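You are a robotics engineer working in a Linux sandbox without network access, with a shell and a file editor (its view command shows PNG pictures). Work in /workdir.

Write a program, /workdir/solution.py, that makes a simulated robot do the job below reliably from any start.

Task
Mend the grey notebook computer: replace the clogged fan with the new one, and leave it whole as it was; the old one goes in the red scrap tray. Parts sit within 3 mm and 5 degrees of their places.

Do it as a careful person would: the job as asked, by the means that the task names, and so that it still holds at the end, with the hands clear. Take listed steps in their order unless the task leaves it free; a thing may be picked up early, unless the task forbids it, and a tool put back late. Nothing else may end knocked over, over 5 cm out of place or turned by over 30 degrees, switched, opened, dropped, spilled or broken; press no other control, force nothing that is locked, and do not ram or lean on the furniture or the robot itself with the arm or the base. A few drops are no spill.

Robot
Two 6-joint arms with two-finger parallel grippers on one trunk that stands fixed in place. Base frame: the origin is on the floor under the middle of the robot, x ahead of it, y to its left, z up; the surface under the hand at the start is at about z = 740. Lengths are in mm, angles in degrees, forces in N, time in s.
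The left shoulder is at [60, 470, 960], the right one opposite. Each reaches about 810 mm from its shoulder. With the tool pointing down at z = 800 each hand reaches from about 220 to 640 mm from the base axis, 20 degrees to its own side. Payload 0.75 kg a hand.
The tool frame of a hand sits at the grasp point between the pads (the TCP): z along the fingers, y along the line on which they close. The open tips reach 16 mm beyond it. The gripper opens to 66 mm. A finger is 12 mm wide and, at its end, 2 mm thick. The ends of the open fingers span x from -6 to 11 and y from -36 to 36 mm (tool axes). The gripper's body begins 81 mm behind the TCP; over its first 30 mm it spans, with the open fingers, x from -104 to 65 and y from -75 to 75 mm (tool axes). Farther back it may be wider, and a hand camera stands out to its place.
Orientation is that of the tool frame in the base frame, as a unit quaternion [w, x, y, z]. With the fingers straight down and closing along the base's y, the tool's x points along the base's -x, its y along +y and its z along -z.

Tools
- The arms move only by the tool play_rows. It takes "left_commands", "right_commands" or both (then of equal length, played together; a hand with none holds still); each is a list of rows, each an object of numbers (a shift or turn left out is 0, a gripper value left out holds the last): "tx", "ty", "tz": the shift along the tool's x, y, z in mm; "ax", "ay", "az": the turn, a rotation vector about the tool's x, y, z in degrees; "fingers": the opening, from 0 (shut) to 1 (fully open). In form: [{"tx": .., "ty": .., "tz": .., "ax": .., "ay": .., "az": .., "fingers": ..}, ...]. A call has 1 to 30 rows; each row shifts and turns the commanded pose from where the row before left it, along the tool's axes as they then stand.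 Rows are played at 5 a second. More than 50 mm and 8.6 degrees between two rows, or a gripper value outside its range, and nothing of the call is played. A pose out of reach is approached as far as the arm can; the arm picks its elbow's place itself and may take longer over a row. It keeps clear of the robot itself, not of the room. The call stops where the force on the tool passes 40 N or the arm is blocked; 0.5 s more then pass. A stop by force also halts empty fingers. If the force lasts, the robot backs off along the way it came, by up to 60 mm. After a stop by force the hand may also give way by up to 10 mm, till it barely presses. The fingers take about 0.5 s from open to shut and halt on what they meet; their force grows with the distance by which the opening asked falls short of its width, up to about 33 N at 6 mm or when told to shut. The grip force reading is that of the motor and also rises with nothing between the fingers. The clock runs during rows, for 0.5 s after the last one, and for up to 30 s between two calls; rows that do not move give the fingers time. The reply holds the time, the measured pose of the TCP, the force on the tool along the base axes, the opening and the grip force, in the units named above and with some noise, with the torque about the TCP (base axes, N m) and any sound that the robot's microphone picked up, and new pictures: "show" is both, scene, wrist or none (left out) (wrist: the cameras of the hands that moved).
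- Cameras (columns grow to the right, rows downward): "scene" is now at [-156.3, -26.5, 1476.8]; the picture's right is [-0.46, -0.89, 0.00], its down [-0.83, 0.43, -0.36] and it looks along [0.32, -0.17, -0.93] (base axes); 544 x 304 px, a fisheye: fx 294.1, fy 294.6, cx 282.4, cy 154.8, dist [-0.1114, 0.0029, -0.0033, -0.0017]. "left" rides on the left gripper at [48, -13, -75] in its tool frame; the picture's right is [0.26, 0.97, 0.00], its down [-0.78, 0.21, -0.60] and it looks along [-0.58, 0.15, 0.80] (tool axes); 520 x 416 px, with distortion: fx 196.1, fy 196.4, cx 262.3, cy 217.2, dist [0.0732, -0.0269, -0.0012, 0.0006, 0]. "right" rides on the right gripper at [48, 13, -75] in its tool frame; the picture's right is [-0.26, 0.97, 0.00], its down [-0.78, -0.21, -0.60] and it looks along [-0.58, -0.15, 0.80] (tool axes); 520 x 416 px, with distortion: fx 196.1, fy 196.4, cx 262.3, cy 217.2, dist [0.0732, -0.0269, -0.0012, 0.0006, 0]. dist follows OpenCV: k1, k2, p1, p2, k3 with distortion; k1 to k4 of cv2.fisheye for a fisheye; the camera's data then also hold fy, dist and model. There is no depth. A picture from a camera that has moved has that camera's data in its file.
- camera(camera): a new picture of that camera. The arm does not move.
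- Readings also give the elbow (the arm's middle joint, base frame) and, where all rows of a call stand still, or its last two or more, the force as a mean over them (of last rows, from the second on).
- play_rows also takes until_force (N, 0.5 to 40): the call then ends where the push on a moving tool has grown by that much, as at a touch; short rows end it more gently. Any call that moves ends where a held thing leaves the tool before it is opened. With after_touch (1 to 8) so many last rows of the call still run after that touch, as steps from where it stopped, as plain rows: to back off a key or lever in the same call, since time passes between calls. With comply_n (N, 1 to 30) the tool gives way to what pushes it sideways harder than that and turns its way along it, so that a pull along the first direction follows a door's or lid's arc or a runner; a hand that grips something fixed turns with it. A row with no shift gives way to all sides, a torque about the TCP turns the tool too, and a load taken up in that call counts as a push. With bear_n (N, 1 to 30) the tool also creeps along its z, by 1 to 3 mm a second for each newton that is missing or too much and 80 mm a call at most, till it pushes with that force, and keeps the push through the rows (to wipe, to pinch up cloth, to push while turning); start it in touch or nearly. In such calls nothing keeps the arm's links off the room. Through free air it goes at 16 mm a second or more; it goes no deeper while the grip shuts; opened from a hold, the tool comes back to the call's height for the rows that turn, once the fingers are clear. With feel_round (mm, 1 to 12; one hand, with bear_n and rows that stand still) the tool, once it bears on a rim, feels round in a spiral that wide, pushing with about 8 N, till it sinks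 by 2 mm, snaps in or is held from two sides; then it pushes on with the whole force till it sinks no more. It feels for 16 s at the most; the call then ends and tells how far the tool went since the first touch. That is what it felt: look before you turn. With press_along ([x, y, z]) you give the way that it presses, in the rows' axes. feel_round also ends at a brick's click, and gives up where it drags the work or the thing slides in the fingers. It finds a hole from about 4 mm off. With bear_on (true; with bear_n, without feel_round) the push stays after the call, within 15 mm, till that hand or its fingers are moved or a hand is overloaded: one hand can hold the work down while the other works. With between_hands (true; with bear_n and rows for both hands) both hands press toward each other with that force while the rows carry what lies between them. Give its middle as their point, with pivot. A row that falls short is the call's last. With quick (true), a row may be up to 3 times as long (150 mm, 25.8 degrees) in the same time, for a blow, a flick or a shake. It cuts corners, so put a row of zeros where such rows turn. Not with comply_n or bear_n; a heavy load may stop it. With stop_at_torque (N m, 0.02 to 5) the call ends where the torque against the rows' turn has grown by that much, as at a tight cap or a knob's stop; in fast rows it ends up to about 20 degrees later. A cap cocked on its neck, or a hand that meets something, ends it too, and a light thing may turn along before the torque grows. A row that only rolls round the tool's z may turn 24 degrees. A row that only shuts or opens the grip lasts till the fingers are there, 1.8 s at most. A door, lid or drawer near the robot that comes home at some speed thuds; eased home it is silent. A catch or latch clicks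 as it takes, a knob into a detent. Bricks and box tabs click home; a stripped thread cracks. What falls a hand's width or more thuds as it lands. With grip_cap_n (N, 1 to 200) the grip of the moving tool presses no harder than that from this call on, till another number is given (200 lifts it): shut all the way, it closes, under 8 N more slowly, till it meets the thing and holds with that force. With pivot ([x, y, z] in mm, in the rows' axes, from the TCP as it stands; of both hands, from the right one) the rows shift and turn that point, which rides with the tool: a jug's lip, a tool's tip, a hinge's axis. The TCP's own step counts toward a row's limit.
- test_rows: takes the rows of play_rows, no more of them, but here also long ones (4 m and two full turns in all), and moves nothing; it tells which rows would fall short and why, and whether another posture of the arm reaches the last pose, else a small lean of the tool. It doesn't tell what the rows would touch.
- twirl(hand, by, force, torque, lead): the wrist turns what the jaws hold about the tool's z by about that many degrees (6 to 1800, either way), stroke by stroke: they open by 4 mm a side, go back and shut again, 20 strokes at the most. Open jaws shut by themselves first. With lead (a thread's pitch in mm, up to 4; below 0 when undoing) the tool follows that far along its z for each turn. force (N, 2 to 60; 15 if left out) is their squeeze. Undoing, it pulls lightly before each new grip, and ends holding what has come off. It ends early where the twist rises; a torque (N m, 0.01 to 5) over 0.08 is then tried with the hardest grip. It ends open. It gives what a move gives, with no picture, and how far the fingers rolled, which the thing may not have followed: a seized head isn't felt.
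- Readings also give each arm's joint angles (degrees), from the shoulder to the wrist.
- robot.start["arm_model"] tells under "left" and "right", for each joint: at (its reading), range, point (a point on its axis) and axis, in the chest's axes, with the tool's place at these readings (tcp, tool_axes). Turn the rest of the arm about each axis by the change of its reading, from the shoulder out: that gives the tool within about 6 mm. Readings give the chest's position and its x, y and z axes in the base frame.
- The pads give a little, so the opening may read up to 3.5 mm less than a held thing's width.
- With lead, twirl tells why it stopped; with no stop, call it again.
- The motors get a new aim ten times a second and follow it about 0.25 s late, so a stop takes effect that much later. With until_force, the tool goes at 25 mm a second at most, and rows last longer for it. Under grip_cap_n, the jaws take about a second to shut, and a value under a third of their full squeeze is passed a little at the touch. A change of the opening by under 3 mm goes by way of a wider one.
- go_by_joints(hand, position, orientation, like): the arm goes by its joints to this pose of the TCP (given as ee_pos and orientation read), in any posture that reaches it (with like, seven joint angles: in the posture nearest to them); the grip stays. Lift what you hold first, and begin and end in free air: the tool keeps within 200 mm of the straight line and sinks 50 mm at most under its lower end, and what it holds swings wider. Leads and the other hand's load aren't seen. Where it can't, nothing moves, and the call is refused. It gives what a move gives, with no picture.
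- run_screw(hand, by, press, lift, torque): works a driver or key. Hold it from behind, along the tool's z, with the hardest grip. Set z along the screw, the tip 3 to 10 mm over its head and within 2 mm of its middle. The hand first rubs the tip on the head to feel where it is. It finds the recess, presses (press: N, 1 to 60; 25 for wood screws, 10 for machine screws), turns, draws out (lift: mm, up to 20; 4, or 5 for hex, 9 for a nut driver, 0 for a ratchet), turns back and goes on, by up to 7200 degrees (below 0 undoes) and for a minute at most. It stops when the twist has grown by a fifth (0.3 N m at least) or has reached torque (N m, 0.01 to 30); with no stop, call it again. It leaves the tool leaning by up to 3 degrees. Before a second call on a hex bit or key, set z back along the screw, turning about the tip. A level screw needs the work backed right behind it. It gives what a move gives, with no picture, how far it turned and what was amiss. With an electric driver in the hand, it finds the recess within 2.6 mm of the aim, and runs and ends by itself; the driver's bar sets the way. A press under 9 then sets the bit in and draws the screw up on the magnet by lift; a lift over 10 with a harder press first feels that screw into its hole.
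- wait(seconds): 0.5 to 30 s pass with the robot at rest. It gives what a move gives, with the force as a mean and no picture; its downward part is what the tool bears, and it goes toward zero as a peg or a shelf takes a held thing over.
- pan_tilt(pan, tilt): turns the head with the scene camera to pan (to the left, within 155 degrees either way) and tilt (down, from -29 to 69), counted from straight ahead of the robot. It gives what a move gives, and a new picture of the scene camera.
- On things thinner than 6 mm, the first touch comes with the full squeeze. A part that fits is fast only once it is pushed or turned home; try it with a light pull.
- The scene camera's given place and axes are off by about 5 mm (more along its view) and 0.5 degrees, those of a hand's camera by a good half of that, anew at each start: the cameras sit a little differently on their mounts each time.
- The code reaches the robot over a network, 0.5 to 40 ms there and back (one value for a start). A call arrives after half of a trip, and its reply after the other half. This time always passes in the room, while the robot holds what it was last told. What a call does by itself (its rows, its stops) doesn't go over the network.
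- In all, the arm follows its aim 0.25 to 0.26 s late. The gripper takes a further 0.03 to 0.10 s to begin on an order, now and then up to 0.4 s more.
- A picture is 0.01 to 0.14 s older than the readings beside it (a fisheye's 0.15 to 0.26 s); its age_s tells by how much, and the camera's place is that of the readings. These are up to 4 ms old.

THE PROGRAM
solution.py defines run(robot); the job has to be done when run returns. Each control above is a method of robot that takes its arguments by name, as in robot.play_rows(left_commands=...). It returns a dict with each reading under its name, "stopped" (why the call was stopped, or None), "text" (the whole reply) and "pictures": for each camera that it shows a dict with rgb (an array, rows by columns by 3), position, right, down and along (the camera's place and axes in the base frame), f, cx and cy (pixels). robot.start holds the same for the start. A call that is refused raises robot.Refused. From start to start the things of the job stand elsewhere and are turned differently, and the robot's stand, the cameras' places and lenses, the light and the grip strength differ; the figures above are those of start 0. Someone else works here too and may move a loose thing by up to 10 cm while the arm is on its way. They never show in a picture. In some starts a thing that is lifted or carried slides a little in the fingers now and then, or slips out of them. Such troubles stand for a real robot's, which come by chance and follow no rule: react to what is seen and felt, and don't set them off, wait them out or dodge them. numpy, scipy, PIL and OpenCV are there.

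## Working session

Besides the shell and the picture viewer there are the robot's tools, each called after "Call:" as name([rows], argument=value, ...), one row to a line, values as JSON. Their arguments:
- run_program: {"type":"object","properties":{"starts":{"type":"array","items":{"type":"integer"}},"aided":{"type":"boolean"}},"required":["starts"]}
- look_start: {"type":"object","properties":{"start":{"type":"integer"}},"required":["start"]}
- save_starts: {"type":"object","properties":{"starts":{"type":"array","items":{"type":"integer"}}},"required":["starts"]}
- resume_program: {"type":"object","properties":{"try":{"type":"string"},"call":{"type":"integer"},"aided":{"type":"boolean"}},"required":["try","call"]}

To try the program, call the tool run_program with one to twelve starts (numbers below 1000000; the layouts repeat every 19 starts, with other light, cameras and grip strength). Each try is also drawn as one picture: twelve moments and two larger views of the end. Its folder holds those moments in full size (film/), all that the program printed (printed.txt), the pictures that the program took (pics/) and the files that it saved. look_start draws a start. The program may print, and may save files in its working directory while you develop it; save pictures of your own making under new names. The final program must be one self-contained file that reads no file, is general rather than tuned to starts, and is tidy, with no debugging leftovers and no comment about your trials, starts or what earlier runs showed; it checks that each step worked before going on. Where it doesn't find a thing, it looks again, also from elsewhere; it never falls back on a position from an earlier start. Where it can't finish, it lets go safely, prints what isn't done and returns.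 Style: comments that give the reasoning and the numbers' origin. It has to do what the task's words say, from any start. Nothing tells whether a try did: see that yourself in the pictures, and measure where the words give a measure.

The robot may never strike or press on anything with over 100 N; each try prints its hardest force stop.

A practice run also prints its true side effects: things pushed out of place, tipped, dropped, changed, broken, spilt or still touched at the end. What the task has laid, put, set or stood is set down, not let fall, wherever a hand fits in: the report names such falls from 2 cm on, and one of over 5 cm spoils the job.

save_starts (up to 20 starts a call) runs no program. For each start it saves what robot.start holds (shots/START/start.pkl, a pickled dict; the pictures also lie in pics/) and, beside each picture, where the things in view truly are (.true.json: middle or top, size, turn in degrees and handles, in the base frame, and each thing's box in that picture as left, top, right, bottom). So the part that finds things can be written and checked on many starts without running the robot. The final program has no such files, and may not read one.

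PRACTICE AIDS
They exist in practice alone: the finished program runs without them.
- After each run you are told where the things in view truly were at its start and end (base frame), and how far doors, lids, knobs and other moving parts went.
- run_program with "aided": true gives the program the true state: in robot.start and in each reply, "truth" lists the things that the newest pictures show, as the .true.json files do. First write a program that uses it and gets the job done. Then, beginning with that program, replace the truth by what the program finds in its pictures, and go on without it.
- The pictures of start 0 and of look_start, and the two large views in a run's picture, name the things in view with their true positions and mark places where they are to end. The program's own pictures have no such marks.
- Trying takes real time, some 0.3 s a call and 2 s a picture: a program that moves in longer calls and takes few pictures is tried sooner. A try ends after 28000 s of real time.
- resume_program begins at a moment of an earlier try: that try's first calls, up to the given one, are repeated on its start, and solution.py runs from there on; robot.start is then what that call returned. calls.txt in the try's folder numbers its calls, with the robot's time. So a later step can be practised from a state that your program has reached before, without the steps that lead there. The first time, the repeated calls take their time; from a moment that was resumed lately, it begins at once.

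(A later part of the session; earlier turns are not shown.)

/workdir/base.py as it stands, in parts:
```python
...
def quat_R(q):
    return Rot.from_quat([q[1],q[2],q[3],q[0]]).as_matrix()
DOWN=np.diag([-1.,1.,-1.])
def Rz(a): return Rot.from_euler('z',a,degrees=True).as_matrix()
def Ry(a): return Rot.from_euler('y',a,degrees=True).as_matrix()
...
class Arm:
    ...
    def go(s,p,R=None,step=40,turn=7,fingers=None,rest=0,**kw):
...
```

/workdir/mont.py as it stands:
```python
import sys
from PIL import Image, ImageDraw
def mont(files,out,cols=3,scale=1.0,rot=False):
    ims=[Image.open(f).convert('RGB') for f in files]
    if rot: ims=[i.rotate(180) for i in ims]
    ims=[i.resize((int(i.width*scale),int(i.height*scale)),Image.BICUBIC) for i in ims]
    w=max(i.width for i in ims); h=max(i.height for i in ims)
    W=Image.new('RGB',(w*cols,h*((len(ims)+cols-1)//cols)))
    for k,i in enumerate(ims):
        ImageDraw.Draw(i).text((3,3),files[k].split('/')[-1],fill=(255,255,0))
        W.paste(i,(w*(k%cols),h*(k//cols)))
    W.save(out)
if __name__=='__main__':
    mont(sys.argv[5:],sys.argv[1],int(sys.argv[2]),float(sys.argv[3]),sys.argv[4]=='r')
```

View /workdir/pics/m2.png

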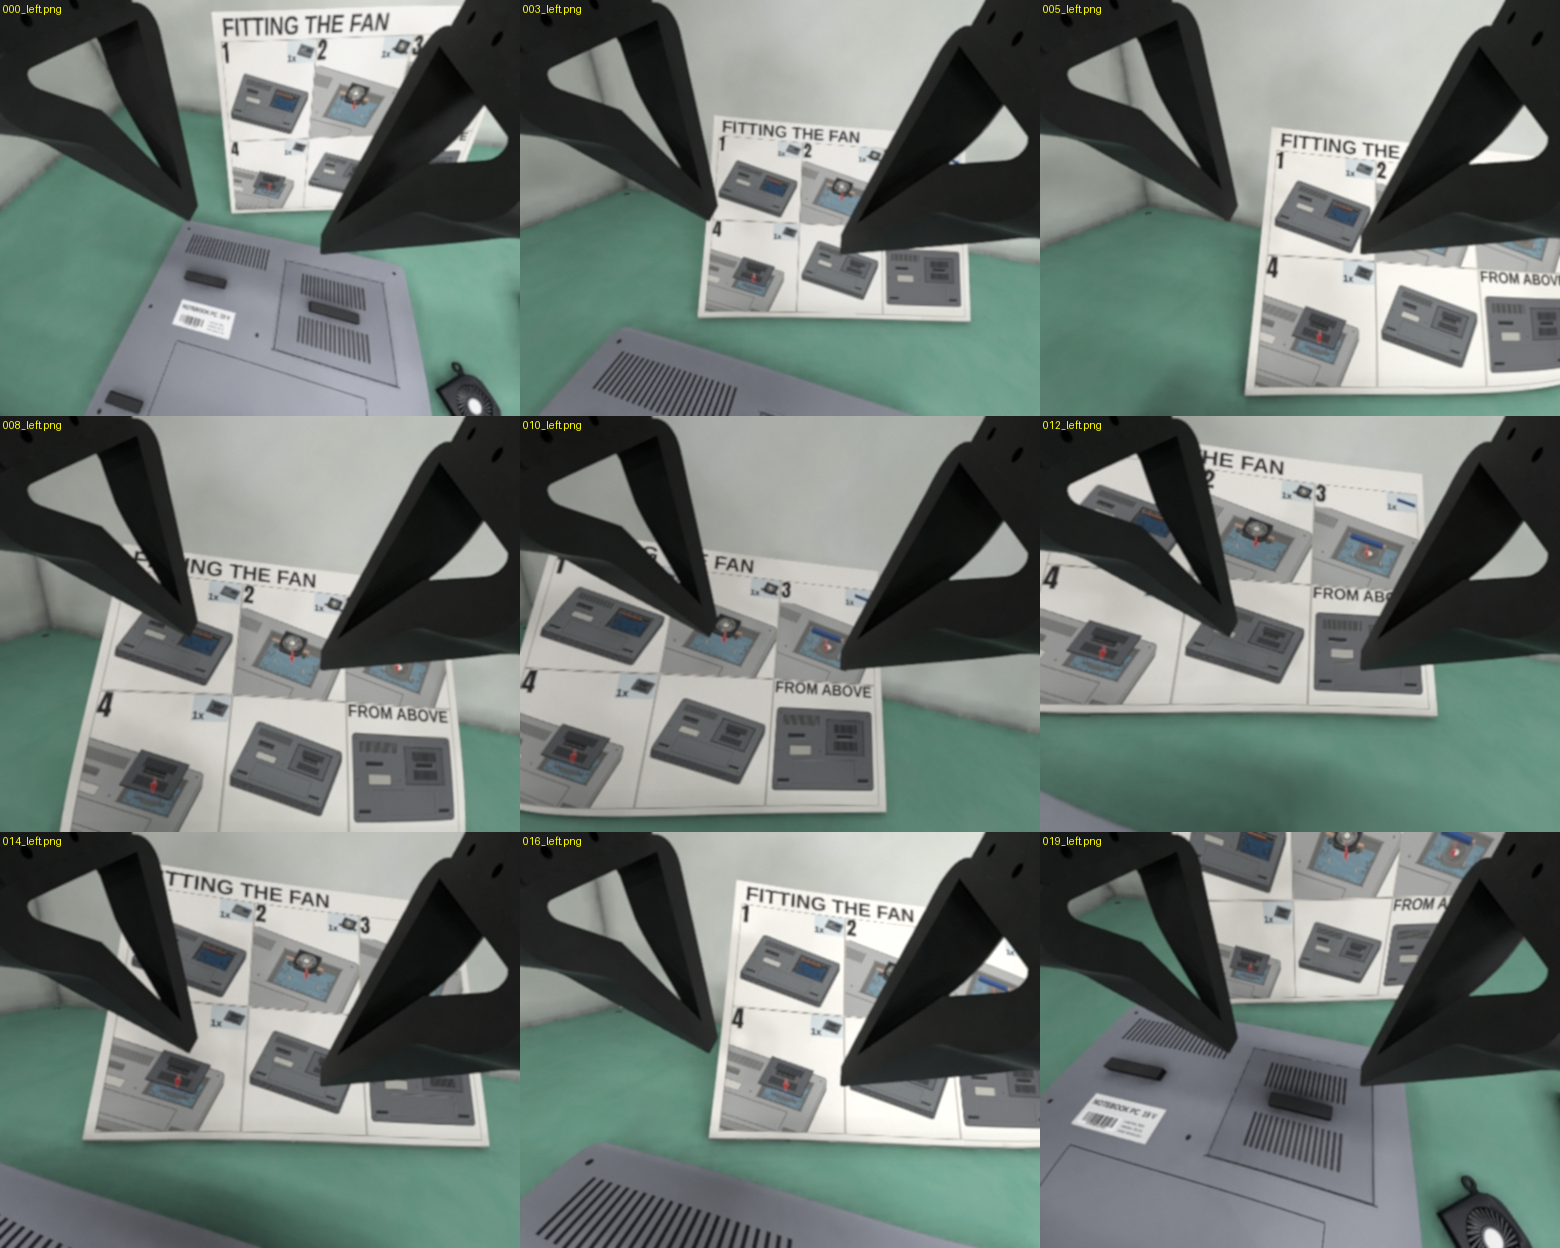

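```bash
cd /workdir; python3 mont.py pics/m2.png 3 1 r runs/003_start0/pics/{021,023,025}_left.png runs/003_start0/pics/{027,030,032}_right.png
python3 -c "
from PIL import Image
a=Image.open('runs/003_start0/pics/012_left.png').rotate(180).crop((140,50,400,190)).resize((1560,840),Image.LANCZOS); a.save('pics/m3.png')"
```

```text
(no output)
```

View /workdir/pics/m2.png

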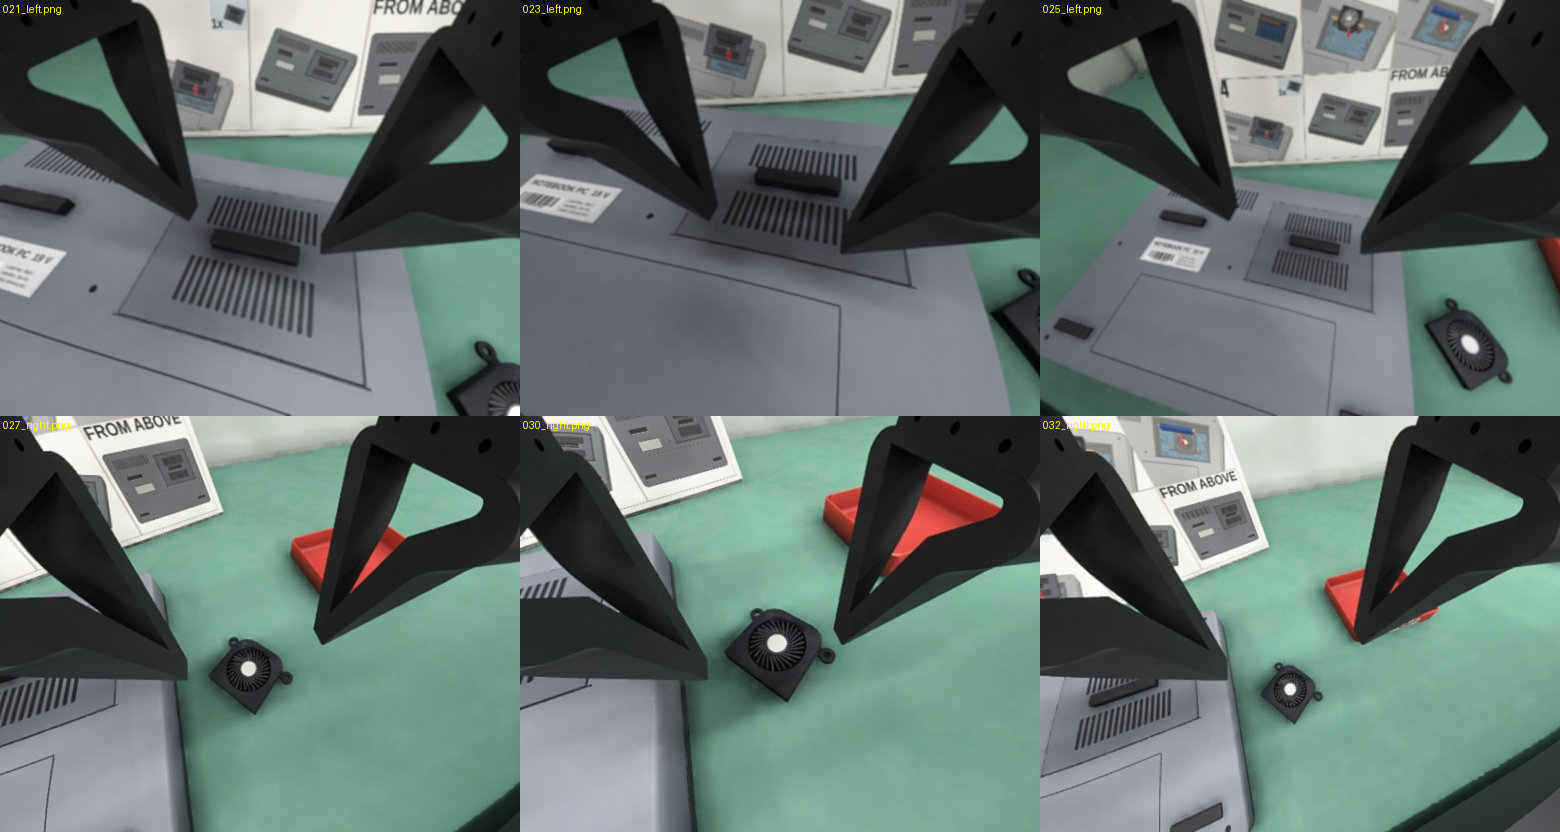

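View /workdir/pics/m3.png

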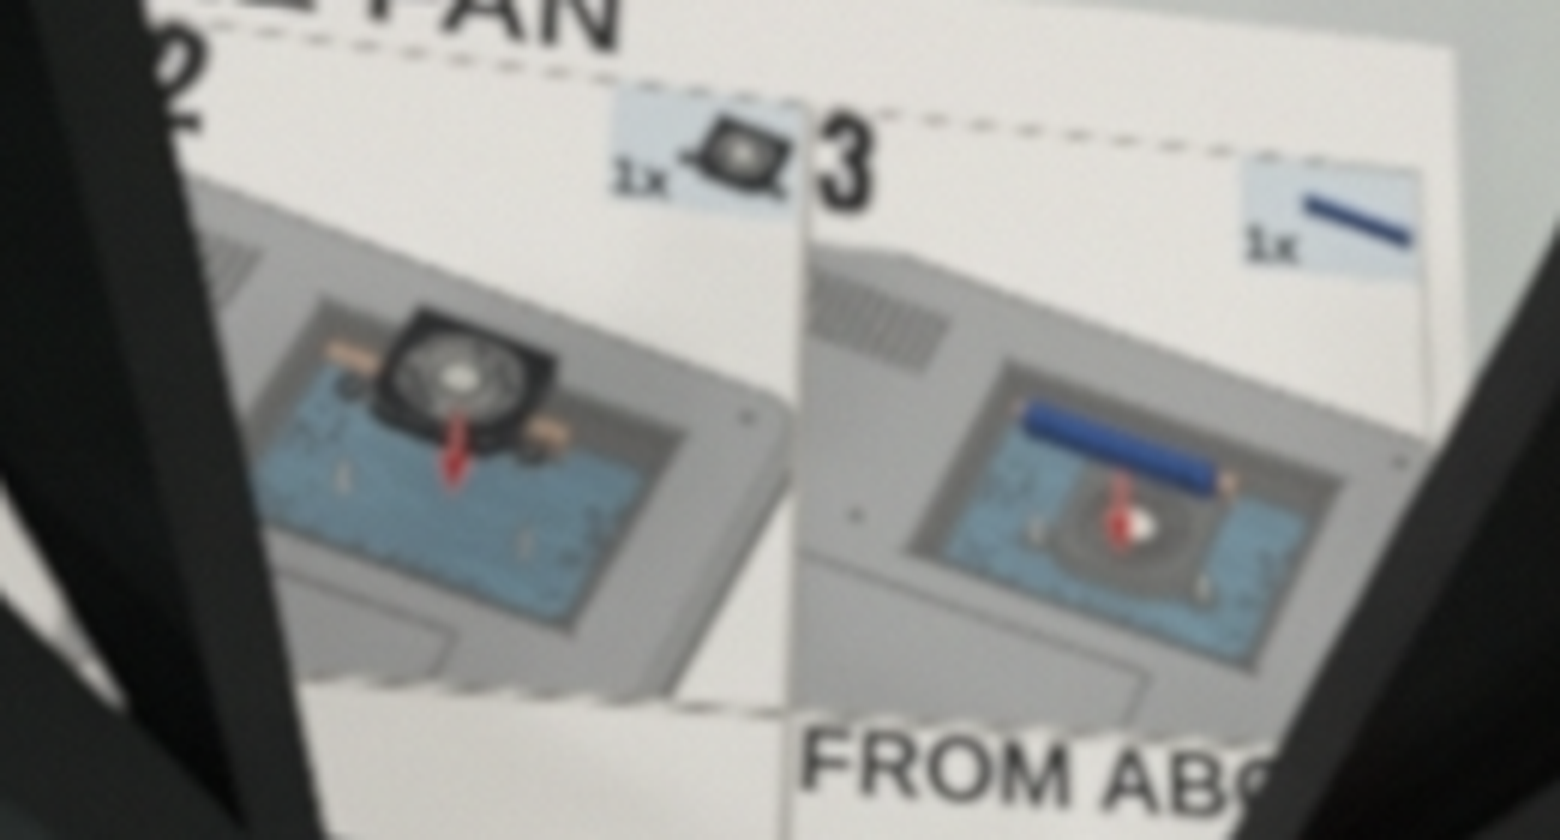

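```bash
cd /workdir; python3 - <<'E'
import pickle,numpy as np
np.set_printoptions(precision=4,suppress=True,linewidth=160)
for s in [0,1,2,3,8]:
    d=pickle.load(open(f'shots/{s}/start.pkl','rb'))
    for side in ['left','right']:
        m=d['arm_model'][side]; P=np.array(m['point']); 
        print(s,side,m['at'],np.linalg.norm(P[3]-P[1]),np.linalg.norm(P[5]-P[3]),np.linalg.norm(np.array(m['tcp'])-P[5]), np.array(m['tcp'])+[0,0,960]-d[side+'_ee_pos'])
        p=d['pictures'][side]
        from scipy.spatial.transform import Rotation as Rot
        T=np.array(m['tool_axes']).T
        C=np.stack([p['right'],p['down'],p['along']],1)
        print('    cam',T.T@(p['position']-d[side+'_ee_pos']),(T.T@C).T.ravel(),p['f'],p['fy'],p['cx'],p['cy'],p['dist'],p['rgb'].shape)
    p=d['pictures']['scene']; print('   scene',p['position'],p['f'],p['fy'],p['cx'],p['cy'],p['dist'])
E
```

```text
0 left [41.53, 11.47, 0.0, 85.67, -0.03, 83.49, 41.43] 305.9122259733991 299.9306919940005 199.8112609439218 [-0.2 -0.1 -0.1]
    cam [ 47.9188 -12.3647 -74.4566] [ 0.2566  0.9665  0.0004 -0.7744  0.2058 -0.5982 -0.5784  0.1532  0.8012] 196.1 196.4 262.3 217.2 [ 0.0732 -0.0269 -0.0012  0.0006  0.    ] (416, 520, 3)
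0 right [53.03, 21.74, 0.0, 67.57, -0.06, 91.35, 53.01] 305.86364609086843 299.9421277513381 199.7130441408372 [ 0.   0.  -0.1]
    cam [ 47.9071  12.626  -75.1734] [-0.2555  0.9669 -0.0006 -0.7748 -0.205  -0.598  -0.5784 -0.1522  0.8014] 196.1 196.4 262.3 217.2 [ 0.0732 -0.0269 -0.0012  0.0006  0.    ] (416, 520, 3)
   scene [-156.3  -26.5 1476.8] 294.1 294.6 282.4 154.8 [-0.1114  0.0029 -0.0033 -0.0017]
1 left [43.13, 17.83, 0.0, 80.09, 0.1, 82.9, 42.97] 305.90174893256165 300.0152996098699 199.72047967096412 [ 0.   0.1 -0.1]
    cam [ 47.581  -12.9664 -74.6005] [ 0.255   0.9669  0.0009 -0.7766  0.2053 -0.5956 -0.5761  0.1513  0.8032] 196.1 196.4 262.3 217.2 [ 0.0732 -0.0269 -0.0012  0.0006  0.    ] (416, 520, 3)
1 right [40.13, 5.7, 0.0, 87.71, -0.01, 87.27, 40.17] 305.85475311003427 299.9350763081904 199.81363817317376 [ 0.   0.2 -0.1]
    cam [ 48.0385  12.6364 -75.3088] [-0.2571  0.9663  0.0013 -0.7762 -0.2057 -0.5959 -0.5757 -0.1543  0.8029] 196.1 196.4 262.3 217.2 [ 0.0732 -0.0269 -0.0012  0.0006  0.    ] (416, 520, 3)
   scene [-126.9    5.2 1500.9] 294.1 294.6 282.4 154.8 [-0.1114  0.0029 -0.0033 -0.0017]
2 left [37.64, -5.11, 0.0, 96.77, 0.03, 88.9, 37.63] 305.84057938736646 300.01258306944396 199.7094389356697 [ 0.1 -0.1  0. ]
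    cam [ 48.7498 -12.4505 -74.8252] [ 0.2566  0.9665  0.0001 -0.7755  0.206  -0.597  -0.577   0.1531  0.8024] 196.1 196.4 262.3 217.2 [ 0.0732 -0.0269 -0.0012  0.0006  0.    ] (416, 520, 3)
2 right [62.86, 32.44, 0.0, 46.63, 0.06, 101.82, 62.71] 305.79329619859226 299.99563330155326 199.72255756423712 [-0.1  0.   0.1]
    cam [ 48.2186  13.3858 -75.6392] [-0.2554  0.9668  0.0001 -0.776  -0.2049 -0.5967 -0.5767 -0.1525  0.8026] 196.1 196.4 262.3 217.2 [ 0.0732 -0.0269 -0.0012  0.0006  0.    ] (416, 520, 3)
   scene [-120.3   22.6 1518.2] 294.1 294.6 282.4 154.8 [-0.1114  0.0029 -0.0033 -0.0017]
3 left [28.25, 4.64, 0.0, 93.01, 0.01, 82.96, 28.12] 305.86515002530115 299.96684816826007 199.8106103288812 [ 0.  -0.1  0.1]
    cam [ 48.8355 -13.1038 -74.8463] [ 0.2562  0.9667 -0.0008 -0.7755  0.2051 -0.5972 -0.5771  0.1537  0.8022] 196.1 196.4 262.3 217.2 [ 0.0732 -0.0269 -0.0012  0.0006  0.    ] (416, 520, 3)
3 right [55.63, 34.25, 0.0, 58.29, -0.03, 88.35, 55.52] 305.8119847226397 300.02048263410285 199.72466047035854 [ 0.1 -0.1 -0.1]
    cam [ 48.6608  12.8461 -75.4104] [-0.256   0.9667 -0.0009 -0.7757 -0.206  -0.5966 -0.5769 -0.152   0.8025] 196.1 196.4 262.3 217.2 [ 0.0732 -0.0269 -0.0012  0.0006  0.    ] (416, 520, 3)
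   scene [-130.7    7.3 1495.8] 294.1 294.6 282.4 154.8 [-0.1114  0.0029 -0.0033 -0.0017]
8 left [53.86, 26.47, 0.0, 60.36, 0.0, 94.06, 53.79] 305.82853038917085 299.96454790524825 199.72165631197836 [-0.1 -0.1  0.2]
    cam [ 47.7178 -12.8909 -74.8727] [ 0.254   0.9671 -0.0016 -0.7768  0.2031 -0.5961 -0.5762  0.1528  0.8029] 196.1 196.4 262.3 217.2 [ 0.0732 -0.0269 -0.0012  0.0006  0.    ] (416, 520, 3)
8 right [18.92, 11.88, 0.0, 81.38, 0.01, 87.48, 18.72] 305.8559464846155 299.9661814271735 199.716023393217 [-0.1  0.   0. ]
    cam [ 48.0468  12.3259 -75.5949] [-0.2578  0.9663 -0.0005 -0.7759 -0.2074 -0.5959 -0.5757 -0.1532  0.8031] 196.1 196.4 262.3 217.2 [ 0.0732 -0.0269 -0.0012  0.0006  0.    ] (416, 520, 3)
   scene [-139.7  -35.2 1495. ] 294.1 294.6 282.4 154.8 [-0.1114  0.0029 -0.0033 -0.0017]
```

View /workdir/runs/003_start0/film.png

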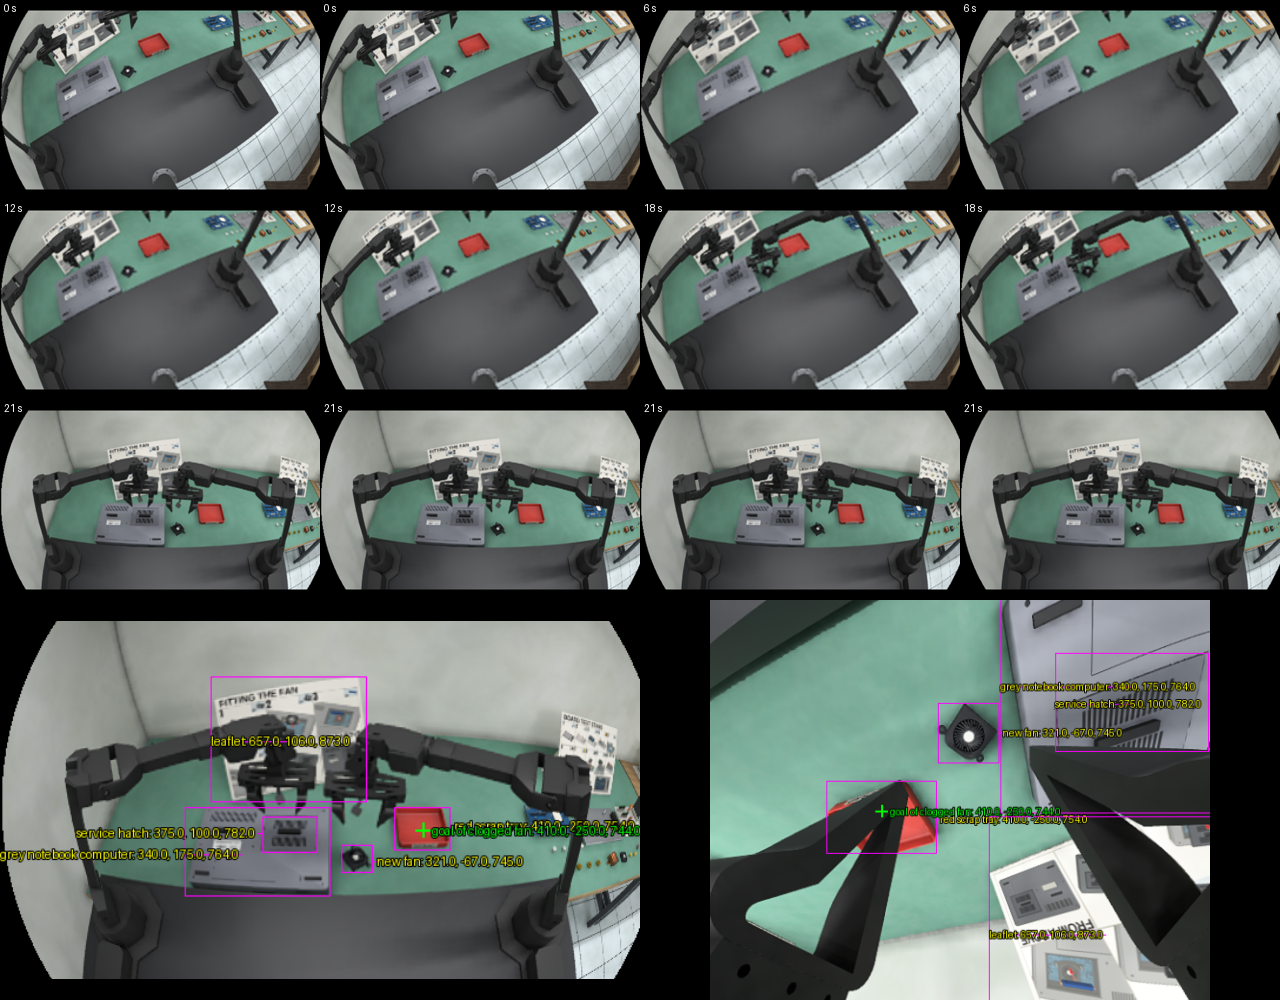

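```bash
cd /workdir; cat >> base.py <<'E'

def fk(side,q):
    sg=1 if side=='left' else -1
    R=Rz(-sg*q[0])@Ry(q[1]); p=np.array([60,470*sg,960.])+R@[60,0,300]
    R=R@Ry(q[2]); p=p+R@[0,0,300]
    R=R@Rz(S5[side]*q[3])@Ry(q[4]); p=p+R@[0,0,199.75]
    return p,R@Rz(-sg*q[5])
S5={'left':-1,'right':1}
def ik(side,p,R,q):
    q=np.array(q,float)
    def err(q):
        a,B=fk(side,q); return np.r_[p-a,200*Rot.from_matrix(R@B.T).as_rotvec()]
    for i in range(30):
        e=err(q)
        if np.abs(e).max()<1e-4: break
        J=np.stack([(e-err(q+1e-3*np.eye(6)[k]))/1e-3 for k in range(6)],1)
        q=q+np.clip(np.linalg.solve(J.T@J+1e-6*np.eye(6),J.T@e),-15,15)
    return q
def joints(r,side): return np.delete(np.array(r[side+'_joint angles'],float),2)
E
python3 - <<'E'
exec(open('/workdir/base.py').read())
np.set_printoptions(precision=2,suppress=True,linewidth=160)
for s in range(6):
    d=pickle.load(open(f'shots/{s}/start.pkl','rb'))
    for side in ['left','right']:
        m=d['arm_model'][side]; q=np.delete(m['at'],2)
        p,R=fk(side,q); print(side,p-[0,0,960]-m['tcp'],np.degrees(Rot.from_matrix(R@np.array(m['tool_axes'])).as_rotvec()))
        if s==0:
            for k,j in enumerate([0,1,3,4,5,6]):
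                p2,R2=fk(side,q+np.eye(6)[k]); print('   ',np.degrees(Rot.from_matrix(R2@R.T).as_rotvec()),m['axis'][j])
E
cat base.py > solution.py; cat >> solution.py <<'E'
def run(robot):
    log=[]
    A={s:Arm(robot,s) for s in ('left','right')}
    def goq(a,q,tag,**kw):
        p,R=fk(a.side,q); r=a.go(p,R,**kw); log.append((a.side,tag,np.array(q),{k:v for k,v in r.items() if k not in('pictures','truth')}))
    for side,p0 in (('left',[375,130,900]),('right',[330,-150,900])):
        a=A[side]
        q0=ik(side,np.array(p0,float),DOWN,joints(robot.start,side))
        goq(a,q0,'start')
        sg=np.array([1,1,-1,1,1,1.])
        for t in list(np.arange(0,3.1,.25))+list(np.arange(2.75,-3.1,-.25))+list(np.arange(-2.75,3.1,.25)):
            goq(a,q0+sg*t,'sweep')
        for i in range(3):
            r=robot.wait(seconds=2); log.append((side,'wait',q0+sg*3,{k:v for k,v in r.items() if k not in('pictures','truth')}))
        rng=np.random.default_rng(1)
        for i in range(40):
            goq(a,q0+rng.uniform(-1,1,6)*[4,3,3,6,6,10],'rand',rest=2)
        goq(a,q0+[-20,-10,0,0,0,0],'away')
    pickle.dump(log,open('log1.pkl','wb'))
E
```

```text
left [ 0.24 -0.27 -0.05] [-0.01  0.05 -0.05]
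    [-0.  0. -1.] [0.0, 0.0, -1.0]
    [0.66 0.75 0.  ] [0.663, 0.7487, 0.0]
    [0.66 0.75 0.  ] [0.663, 0.7487, 0.0]
    [-0.74  0.66  0.12] [-0.7428, 0.6578, 0.1244]
    [0.66 0.75 0.  ] [0.663, 0.7486, 0.0006]
    [ 0.01 -0.01  1.  ] [0.0079, -0.0078, 0.9999]
right [ 0.13  0.41 -0.19] [0.   0.05 0.05]
    [-0. -0.  1.] [0.0, 0.0, 1.0]
    [-0.8  0.6 -0. ] [-0.7989, 0.6015, 0.0]
    [-0.8  0.6 -0. ] [-0.7989, 0.6015, 0.0]
    [0.6  0.8  0.01] [0.6014, 0.7988, 0.012]
    [-0.8  0.6 -0. ] [-0.7989, 0.6015, -0.0011]
    [-0.01 -0.01 -1.  ] [-0.0061, -0.0099, -0.9999]
left [ 0.25 -0.29 -0.15] [ 0.01  0.05 -0.04]
right [ 0.31  0.34 -0.02] [0.01 0.04 0.04]
left [ 0.31 -0.3   0.02] [-0.    0.05 -0.05]
right [ 0.08  0.33 -0.24] [-0.    0.05  0.05]
left [ 0.28 -0.25 -0.01] [-0.    0.04 -0.05]
right [ 0.14  0.36 -0.21] [0.01 0.04 0.05]
left [ 0.2  -0.3  -0.07] [-0.01  0.05 -0.05]
right [ 0.15  0.36 -0.17] [-0.01  0.05  0.05]
left [ 0.23 -0.37 -0.11] [-0.    0.05 -0.05]
right [ 0.17  0.31 -0.11] [0.   0.04 0.04]
```

Call:
run_program(starts=[0,1], aided=true)

```text
start 0: the program ran to its end; ended at 220 s after 212 calls; force stops 0; side effects: none; picture: runs/004_start0/film.png
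truly, at the start (base frame, mm): new fan middle [321.0, -67.0, 745.0], turned 34.0 degrees; service hatch middle [375.0, 100.0, 782.0], turned -90.0 degrees; red scrap tray top [410.0, -250.0, 744.0], turned -90.0 degrees; grey notebook computer middle [340.0, 175.0, 764.0], turned -90.0 degrees; red scrap tray middle [410.0, -250.0, 754.0], turned -90.0 degrees; leaflet middle [657.0, 106.0, 873.0], turned -75.0 degrees
truly, at the end (base frame, mm): new fan middle [321.0, -67.0, 745.0], turned 34.0 degrees; service hatch middle [375.0, 100.0, 782.0], turned -90.0 degrees; red scrap tray top [410.0, -250.0, 744.0], turned -90.0 degrees; red scrap tray middle [410.0, -250.0, 754.0], turned -90.0 degrees; grey notebook computer middle [340.0, 175.0, 764.0], turned -90.0 degrees; leaflet middle [657.0, 106.0, 873.0], turned -75.0 degrees
0.7 -0.5] F [1.2, 0.9, 2.6] w 66.0 None
right cmd [ 331.6 -125.3  919.9] err [ -1.8  -3.  -13.9] rot [-1.7  1.1 -0.2] F [-0.8, -0.3, -2.9] w 66.0 None
right cmd [ 322.9 -145.2  919.8] err [  0.6   3.  -10. ] rot [-0.4  0.   0.1] F [3.4, 6.2, -1.2] w 66.0 None
right cmd [ 324.8 -156.4  879. ] err [-0.5  3.1  6.7] rot [ 1.  -0.7 -0.2] F [0.5, 1.4, 2.6] w 66.0 None
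right cmd [ 363.5 -157.8  920.2] err [ -4.5  -2.6 -12.6] rot [-1.4  1.4  0.2] F [-0.2, 1.1, -2.6] w 66.0 None
right cmd [ 290.8 -140.1  880.7] err [4.7 2.7 7.3] rot [ 0.9 -1.   0.1] F [0.0, 0.1, 1.7] w 66.0 None
right cmd [ 338.1 -122.7  913.2] err [ -4.4  -4.1 -12.2] rot [-1.5  1.1 -0.3] F [-1.2, -0.1, -3.3] w 66.0 None
right cmd [ 324.7 -140.   893.5] err [0.1 2.2 5.4] rot [ 0.6 -0.9  0.3] F [-0.7, -0.4, 0.6] w 66.0 None
right cmd [ 312.4 -106.9  911.8] err [ -0.5  -1.9 -10. ] rot [-1.2  0.7 -0. ] F [4.1, 4.2, -1.4] w 66.0 None
right cmd [ 344.1 -142.8  913.2] err [ -2.9  -1.1 -10.7] rot [-1.1  0.9  0.5] F [-0.1, -1.2, -2.3] w 66.0 None
right cmd [ 331.4 -148.   891. ] err [3.1 2.1 6.9] rot [ 1.  -0.6 -0.3] F [-0.3, 0.7, 1.6] w 66.0 None
right cmd [ 334.4 -179.   872.6] err [2.7 4.6 6.7] rot [ 1.2 -1.   0.2] F [-0.4, 0.8, 2.3] w 66.0 None
right cmd [ 333.2 -157.3  913.9] err [  0.   -2.7 -12.4] rot [-1.2  0.9 -0.5] F [-0.9, -0.8, -3.9] w 66.0 None
right cmd [ 326.2 -107.9  913.3] err [ 1.9 -1.  -8.8] rot [-1.   0.4 -0.2] F [5.4, 6.4, -0.7] w 66.0 None
right cmd [ 290.  -148.4  901.1] err [ 3.4  1.7 -6.2] rot [-0.4  0.2 -0.2] F [5.0, 6.0, -2.0] w 66.0 None
right cmd [ 350.7 -141.6  902.2] err [-0.9 -0.2  3.9] rot [-0.  -0.1 -0.3] F [-4.4, -4.6, -0.5] w 66.0 None
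right cmd [ 340.8 -176.7  910.5] err [ 2.8  2.7 -7.6] rot [-0.4  0.3  0.4] F [4.9, 5.4, -0.8] w 66.0 None
right cmd [ 309.9 -155.2  888. ] err [2.2 0.9 8.2] rot [ 1.1 -0.8 -0.2] F [1.9, 0.6, 2.2] w 66.0 None
right cmd [ 336.9 -163.7  879. ] err [-0.3  0.6  5.1] rot [ 0.6 -0.6  0.2] F [-2.1, -0.9, 2.1] w 66.0 None
right cmd [ 355.4 -159.2  909.4] err [-1.3  1.3 -8.7] rot [-0.7  0.9  0.2] F [5.1, 6.4, -0.8] w 66.0 None
right cmd [ 353.8 -142.3  910.6] err [-0.3 -1.8  1. ] rot [ 0.3 -0.3 -0.4] F [-4.6, -4.3, -1.2] w 66.0 None
right cmd [ 358.4 -156.7  923.7] err [ -1.    0.1 -11.1] rot [-0.5  0.9 -0. ] F [3.4, 3.2, -2.3] w 66.0 None
right cmd [ 282.7 -146.5  884.6] err [3.2 1.  4.8] rot [ 0.7 -1.  -0.3] F [-0.1, 0.3, 2.1] w 66.0 None
right cmd [ 426.7 -259.6  973.6] err [ -5.2  -0.8 -13.2] rot [-0.5  2.1  0.5] F [-0.9, 0.0, -2.9] w 66.0 None

start 1: the program ran to its end; ended at 220 s after 212 calls; force stops 0; side effects: none; picture: runs/004_start1/film.png
truly, at the start (base frame, mm): new fan middle [305.0, -166.0, 745.0], turned 157.0 degrees; service hatch middle [375.0, 50.0, 782.0], turned -90.0 degrees; red scrap tray top [410.0, -300.0, 744.0], turned -90.0 degrees; grey notebook computer middle [340.0, 125.0, 764.0], turned -90.0 degrees; red scrap tray middle [410.0, -300.0, 754.0], turned -90.0 degrees; leaflet middle [647.0, -54.0, 873.0], turned -75.0 degrees
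truly, at the end (base frame, mm): new fan middle [305.0, -166.0, 745.0], turned 157.0 degrees; service hatch middle [375.0, 50.0, 782.0], turned -90.0 degrees; red scrap tray top [410.0, -300.0, 744.0], turned -90.0 degrees; red scrap tray middle [410.0, -300.0, 754.0], turned -90.0 degrees; grey notebook computer middle [340.0, 125.0, 764.0], turned -90.0 degrees; leaflet middle [647.0, -54.0, 873.0], turned -75.0 degrees
3  3.9] rot [ 0.4 -0.4 -0.4] F [1.8, 2.0, 1.9] w 66.2 None
right cmd [ 331.6 -125.3  919.9] err [ -2.3  -4.5 -14. ] rot [-2.   1.2  0.1] F [-0.5, -0.9, -2.5] w 66.2 None
right cmd [ 322.9 -145.2  919.8] err [ 1.2  0.8 -8.2] rot [-0.8  0.1 -0.1] F [2.4, 4.2, -1.5] w 66.2 None
right cmd [ 324.8 -156.4  879. ] err [0.4 2.7 5.7] rot [ 0.7 -0.5  0.2] F [1.1, 1.7, 3.4] w 66.2 None
right cmd [ 363.5 -157.8  920.2] err [ -3.5  -2.8 -13.4] rot [-1.6  1.6  0.2] F [-0.5, -1.0, -2.9] w 66.2 None
right cmd [ 290.8 -140.1  880.7] err [4.2 1.3 6. ] rot [ 0.8 -1.1 -0. ] F [1.7, 1.1, 2.2] w 66.2 None
right cmd [ 338.1 -122.7  913.2] err [-3.4 -2.8 -9.5] rot [-1.6  1.   0. ] F [-1.6, -0.4, -2.5] w 66.2 None
right cmd [ 324.7 -140.   893.5] err [1.2 3.1 4.6] rot [ 0.7 -1.   0.4] F [0.3, 1.4, 1.7] w 66.2 None
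right cmd [ 312.4 -106.9  911.8] err [ -0.3  -1.9 -10.9] rot [-1.6  0.7 -0. ] F [2.6, 3.5, -1.6] w 66.2 None
right cmd [ 344.1 -142.8  913.2] err [-0.2  0.7 -9.7] rot [-0.6  0.1  0.4] F [4.5, 5.8, -1.5] w 66.2 None
right cmd [ 331.4 -148.   891. ] err [1.5 0.3 4.7] rot [ 0.5 -0.7 -0.4] F [1.7, 0.9, 1.8] w 66.2 None
right cmd [ 334.4 -179.   872.6] err [2.1 3.4 4.8] rot [ 0.6 -1.  -0.1] F [1.3, 1.4, 1.0] w 66.2 None
right cmd [ 333.2 -157.3  913.9] err [ -2.2  -3.1 -12.1] rot [-1.6  0.9 -0.2] F [-0.2, -1.8, -3.5] w 66.2 None
right cmd [ 326.2 -107.9  913.3] err [ 0.9 -0.5 -7. ] rot [-1.3  0.4 -0. ] F [4.0, 5.3, 0.1] w 66.2 None
right cmd [ 290.  -148.4  901.1] err [ 1.6  1.1 -7. ] rot [-0.7  0.1  0.1] F [2.4, 2.8, -0.9] w 66.2 None
right cmd [ 350.7 -141.6  902.2] err [-2.6 -2.5  1.4] rot [-0.3  0.1  0.1] F [-3.8, -3.6, 0.1] w 66.2 None
right cmd [ 340.8 -176.7  910.5] err [ 0.8  1.6 -8.9] rot [-0.5  0.2  0.4] F [4.3, 5.2, -1.4] w 66.2 None
right cmd [ 309.9 -155.2  888. ] err [4.5 0.5 3.7] rot [ 0.5 -0.6 -0.4] F [-0.5, -1.7, 1.6] w 66.2 None
right cmd [ 336.9 -163.7  879. ] err [-0.3 -1.5  1.9] rot [-0.1  0.1  0.5] F [-4.1, -3.1, 0.2] w 66.2 None
right cmd [ 355.4 -159.2  909.4] err [ 0.3  0.9 -9.2] rot [-0.9  0.6  0.2] F [5.2, 5.9, 0.1] w 66.2 None
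right cmd [ 353.8 -142.3  910.6] err [-0.1 -1.7  0.6] rot [ 0.1 -0.1 -0.3] F [-3.9, -3.8, -0.1] w 66.2 None
right cmd [ 358.4 -156.7  923.7] err [ -1.8   1.5 -11. ] rot [-0.7  0.7  0.3] F [2.0, 3.3, -2.9] w 66.2 None
right cmd [ 282.7 -146.5  884.6] err [3.9 0.9 5.1] rot [ 0.9 -1.1 -0.2] F [1.5, 0.6, 1.0] w 66.2 None
right cmd [ 426.7 -259.6  973.6] err [ -5.7   0.3 -12.5] rot [-0.9  2.   0.5] F [-0.9, 0.3, -2.3] w 66.2 None
```

```bash
cd /workdir; python3 -c "import matplotlib" ; cat > plot.py <<'E'
import numpy as np, cv2
COL=[(200,0,0),(0,0,220),(0,150,0),(0,140,220),(160,0,160),(90,90,90)]
def panel(series,title='',w=500,h=260,line=True):
    im=np.full((h,w,3),255,np.uint8)
    X=np.concatenate([np.asarray(s[0],float) for s in series]);Y=np.concatenate([np.asarray(s[1],float) for s in series])
    x0,x1,y0,y1=np.nanmin(X),np.nanmax(X)+1e-9,np.nanmin(Y),np.nanmax(Y)+1e-9
    f=lambda x,y:(int(45+(x-x0)/(x1-x0)*(w-55)),int(h-20-(y-y0)/(y1-y0)*(h-40)))
    for t in np.linspace(0,1,5):
        y=y0+t*(y1-y0);cv2.line(im,f(x0,y),f(x1,y),(230,230,230));cv2.putText(im,'%.2f'%y,(0,f(x0,y)[1]+4),0,.35,(0,0,0))
        x=x0+t*(x1-x0);cv2.putText(im,'%.1f'%x,(f(x,y0)[0]-15,h-5),0,.35,(0,0,0))
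    if y0<0<y1: cv2.line(im,f(x0,0),f(x1,0),(150,150,150))
    for k,s in enumerate(series):
        P=[f(x,y) for x,y in zip(*s) if np.isfinite(y)]
        for i,p in enumerate(P):
            cv2.circle(im,p,2,COL[k%6],-1)
            if i and line: cv2.line(im,P[i-1],p,COL[k%6])
    cv2.putText(im,title,(50,13),0,.45,(0,0,0)); return im
def grid(ps,cols,out):
    while len(ps)%cols: ps.append(np.full_like(ps[0],255))
    cv2.imwrite(out,np.vstack([np.hstack(ps[i:i+cols]) for i in range(0,len(ps),cols)]))
E
python3 - <<'E'
exec(open('/workdir/base.py').read())
from plot import *
ps=[]
for side in ['left','right']:
  for j in range(6):
    ser=[]
    for run in ['004_start0','004_start1']:
        log=[l for l in pickle.load(open(f'runs/{run}/log1.pkl','rb')) if l[0]==side and l[1] in('start','sweep','wait')]
        qc=np.array([l[2] for l in log]); qm=np.array([ik(side,np.array(l[3][side+'_ee_pos']),quat_R(l[3][side+'_orientation']),l[2]) for l in log])
        ser.append((qc[:,j]-qc[0,j],(qm-qc)[:,j]))
    ps.append(panel(ser,f'{side} j{j} meas-cmd vs cmd'))
grid(ps,3,'pics/p.png')
E
```

```text
Traceback (most recent call last):
  File "<string>", line 1, in <module>
    import matplotlib
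ModuleNotFoundError: No module named 'matplotlib'
```

View /workdir/pics/p.png

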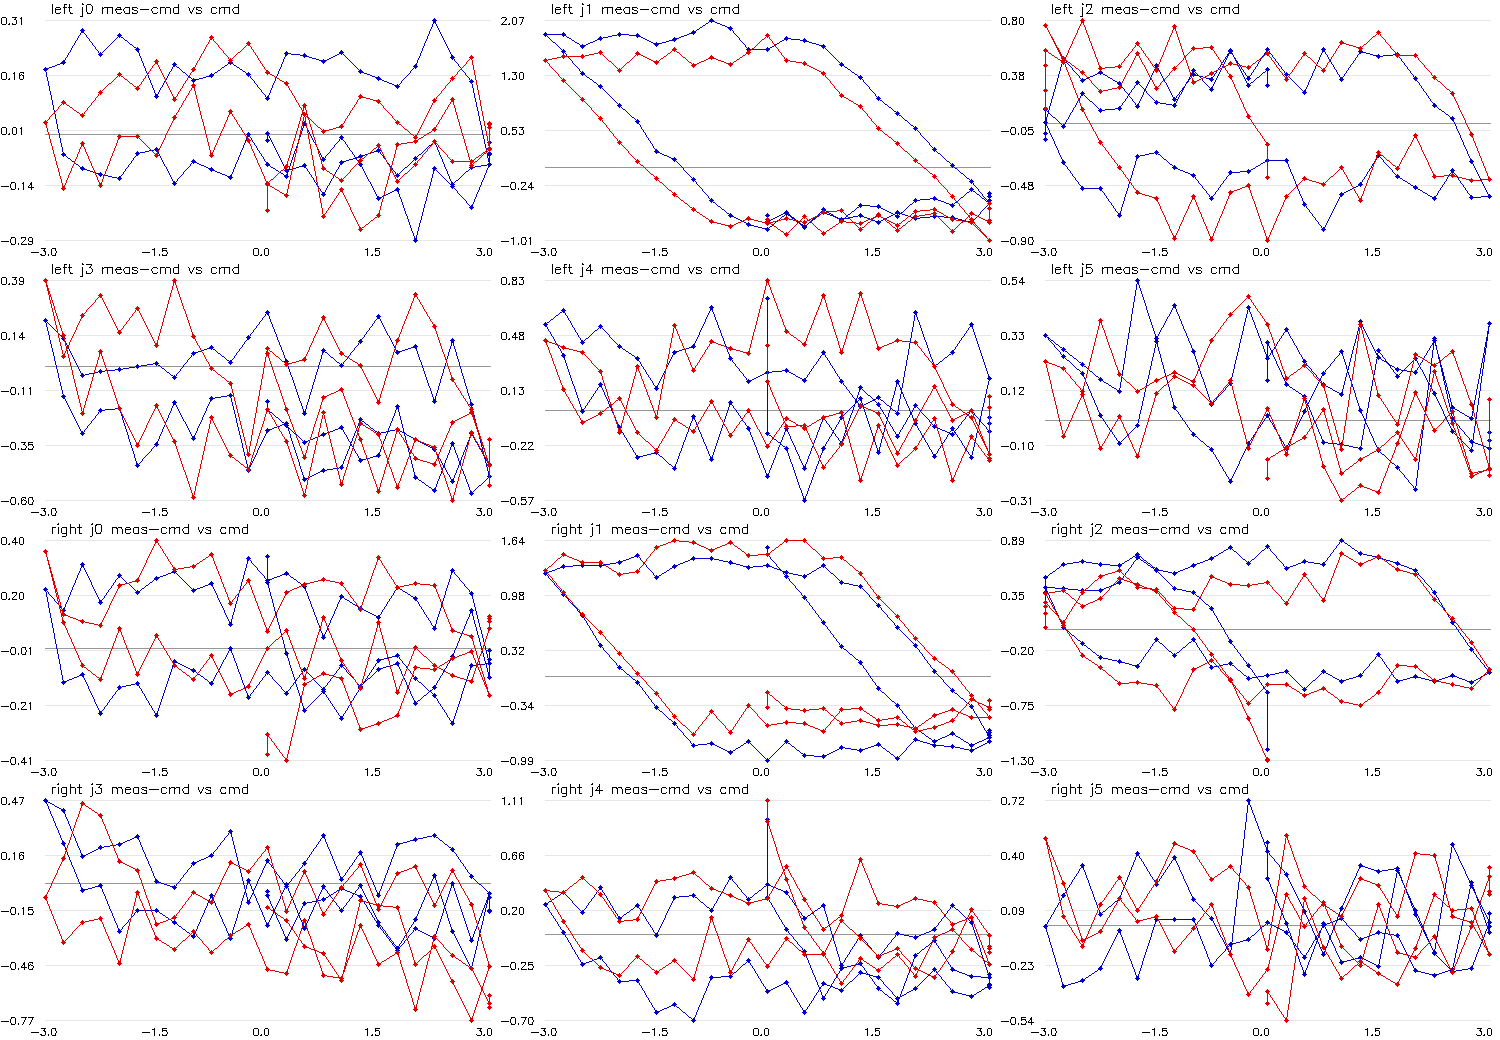

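```bash
cd /workdir; python3 - <<'E'
exec(open('/workdir/base.py').read())
np.set_printoptions(precision=2,suppress=True,linewidth=200)
side='left'
log=[l for l in pickle.load(open(f'runs/004_start0/log1.pkl','rb')) if l[0]==side and l[1] in('start','sweep','wait')]
for l in log[:24]+log[-6:]:
    r=l[3]; p,R=fk(side,l[2])
    print(l[1],r['time'],joints(r,side)-l[2],np.array(r[side+'_ee_pos'])-p,r[side+'_contact_force'],r['right_ee_pos'])
E
```

```text
start 1.4 [ 0.01 -0.56  0.14 -0.2   0.72  0.11] [-1.8  2.9  4. ] [-4.0, 4.4, 0.0] [339.1, -99.2, 1020.4]
sweep 2.1 [ 0.01 -0.56  0.14 -0.2   0.02  0.21] [-0.2  1.1  4. ] [-1.5, 1.7, 1.3] [339.1, -99.3, 1020.4]
sweep 3.0 [-0.04 -0.51  0.19 -0.25 -0.13  0.06] [1.15 1.17 3.6 ] [-4.5, 5.3, -0.4] [339.1, -99.3, 1020.3]
sweep 3.7 [-0.09 -0.66  0.34 -0.3  -0.38  0.01] [1.22 1.33 3.89] [-5.1, 5.1, -0.5] [339.1, -99.4, 1020.2]
sweep 4.5 [-0.24 -0.51  0.19 -0.25 -0.13 -0.24] [1.51 1.78 3.38] [-4.6, 5.4, -0.6] [339.1, -99.4, 1020.2]
sweep 5.2 [-0.09 -0.56  0.24 -0.2   0.02 -0.19] [0.41 1.82 3.97] [-5.5, 5.6, -0.3] [339.1, -99.5, 1020.1]
sweep 5.9 [-0.04 -0.61  0.09 -0.35  0.07 -0.24] [1.03 1.64 4.45] [-3.9, 3.8, 0.5] [339.1, -99.5, 1020.1]
sweep 6.7 [ 0.01 -0.66  0.34 -0.4  -0.18  0.21] [0.86 1.56 4.04] [-4.8, 5.3, -0.6] [339.1, -99.5, 1020.1]
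sweep 7.4 [-0.14 -0.51 -0.01 -0.15  0.17  0.16] [0.7  1.46 4.42] [-3.8, 5.4, -0.8] [339.1, -99.6, 1019.9]
sweep 8.1 [-0.09 -0.66  0.24 -0.4   0.02  0.01] [1.26 1.86 4.2 ] [-4.8, 5.3, -0.4] [339.1, -99.7, 1019.9]
sweep 8.9 [-0.04 -0.61  0.29 -0.45 -0.23  0.06] [1.34 1.54 3.57] [-4.2, 5.6, 0.0] [339.1, -99.7, 1019.9]
sweep 9.6 [-0.19 -0.46  0.04 -0.3   0.12 -0.19] [1.33 1.91 3.94] [-4.5, 5.4, -0.5] [339.1, -99.7, 1019.9]
sweep 10.4 [-0.14 -0.61  0.29 -0.55 -0.13 -0.14] [1.53 2.27 3.71] [-3.5, 5.2, -0.1] [339.1, -99.7, 1019.9]
sweep 11.1 [-0.09 -0.46  0.04 -0.5   0.12  0.31] [1.65 1.61 3.98] [-4.9, 5.8, -0.2] [339.1, -99.7, 1019.9]
sweep 11.8 [ 0.16 -0.11 -0.31 -0.15  0.57 -0.04] [-0.57 -0.33  3.11] [-2.2, 1.8, 1.3] [339.1, -99.7, 1019.8]
sweep 12.6 [ 0.21  0.14 -0.56  0.1   0.42  0.01] [-0.77 -2.39  2.24] [-0.4, -0.9, 1.6] [339.1, -99.8, 1019.8]
sweep 13.3 [ 0.26  0.39 -0.71 -0.15  0.37  0.16] [-0.66 -2.36  0.37] [2.3, -3.0, 1.8] [339.1, -99.8, 1019.8]
sweep 14.0 [ 0.21  0.64 -0.76  0.1   0.62  0.21] [-0.74 -1.94 -0.9 ] [0.3, -1.9, 0.5] [339.2, -99.8, 1019.8]
sweep 14.8 [ 0.06  0.89 -0.41  0.15  0.07  0.06] [-0.6  -1.24 -4.98] [4.4, -4.7, 0.4] [339.2, -99.8, 1019.8]
sweep 15.5 [ 0.11  1.14 -0.46  0.3   0.22  0.21] [-1.64 -1.14 -6.76] [4.0, -5.4, 1.4] [339.2, -99.8, 1019.8]
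sweep 16.3 [ 0.16  1.29 -0.41  0.15  0.07  0.36] [-1.17 -1.36 -8.55] [4.8, -6.5, 0.0] [339.2, -99.8, 1019.8]
sweep 17.0 [ 0.21  1.54 -0.56  0.1   0.22  0.01] [-1.49 -1.08 -9.73] [4.1, -5.7, -0.6] [339.2, -99.8, 1019.8]
sweep 17.7 [ 0.16  1.79 -0.71  0.05  0.47  0.06] [ -1.49  -1.12 -10.92] [4.5, -5.8, -0.9] [339.2, -99.8, 1019.8]
sweep 18.5 [ 0.21  1.94 -0.56 -0.1   0.32  0.11] [ -1.28  -0.17 -12.61] [6.2, -7.0, -1.0] [339.2, -99.8, 1019.9]
sweep 45.5 [-0.19 -0.46  0.14 -0.4  -0.28 -0.09] [2.13 1.91 3.14] [-4.8, 4.6, 0.1] [339.3, -99.8, 1020.3]
sweep 46.2 [-0.24 -0.21 -0.21 -0.25  0.07 -0.14] [2.33 1.27 2.61] [-4.6, 6.2, -0.7] [339.3, -99.8, 1020.3]
sweep 47.0 [-0.09 -0.46  0.04 -0.5  -0.08 -0.09] [1.95 1.01 3.48] [-3.2, 4.4, -0.3] [339.3, -99.8, 1020.3]
wait 49.5 [-0.09 -0.36 -0.06 -0.5  -0.08 -0.09] [1.95 0.61 3.58] [-2.6, 4.5, 0.1] [339.3, -99.8, 1020.3]
wait 52.0 [ 0.01 -0.36 -0.16 -0.5  -0.08 -0.09] [2.15 0.41 3.58] [-2.7, 2.9, -0.3] [339.3, -99.8, 1020.4]
wait 54.5 [ 0.01 -0.26 -0.16 -0.5  -0.08 -0.09] [2.05 0.11 3.48] [-2.0, 3.5, 1.0] [339.3, -99.8, 1020.4]
```

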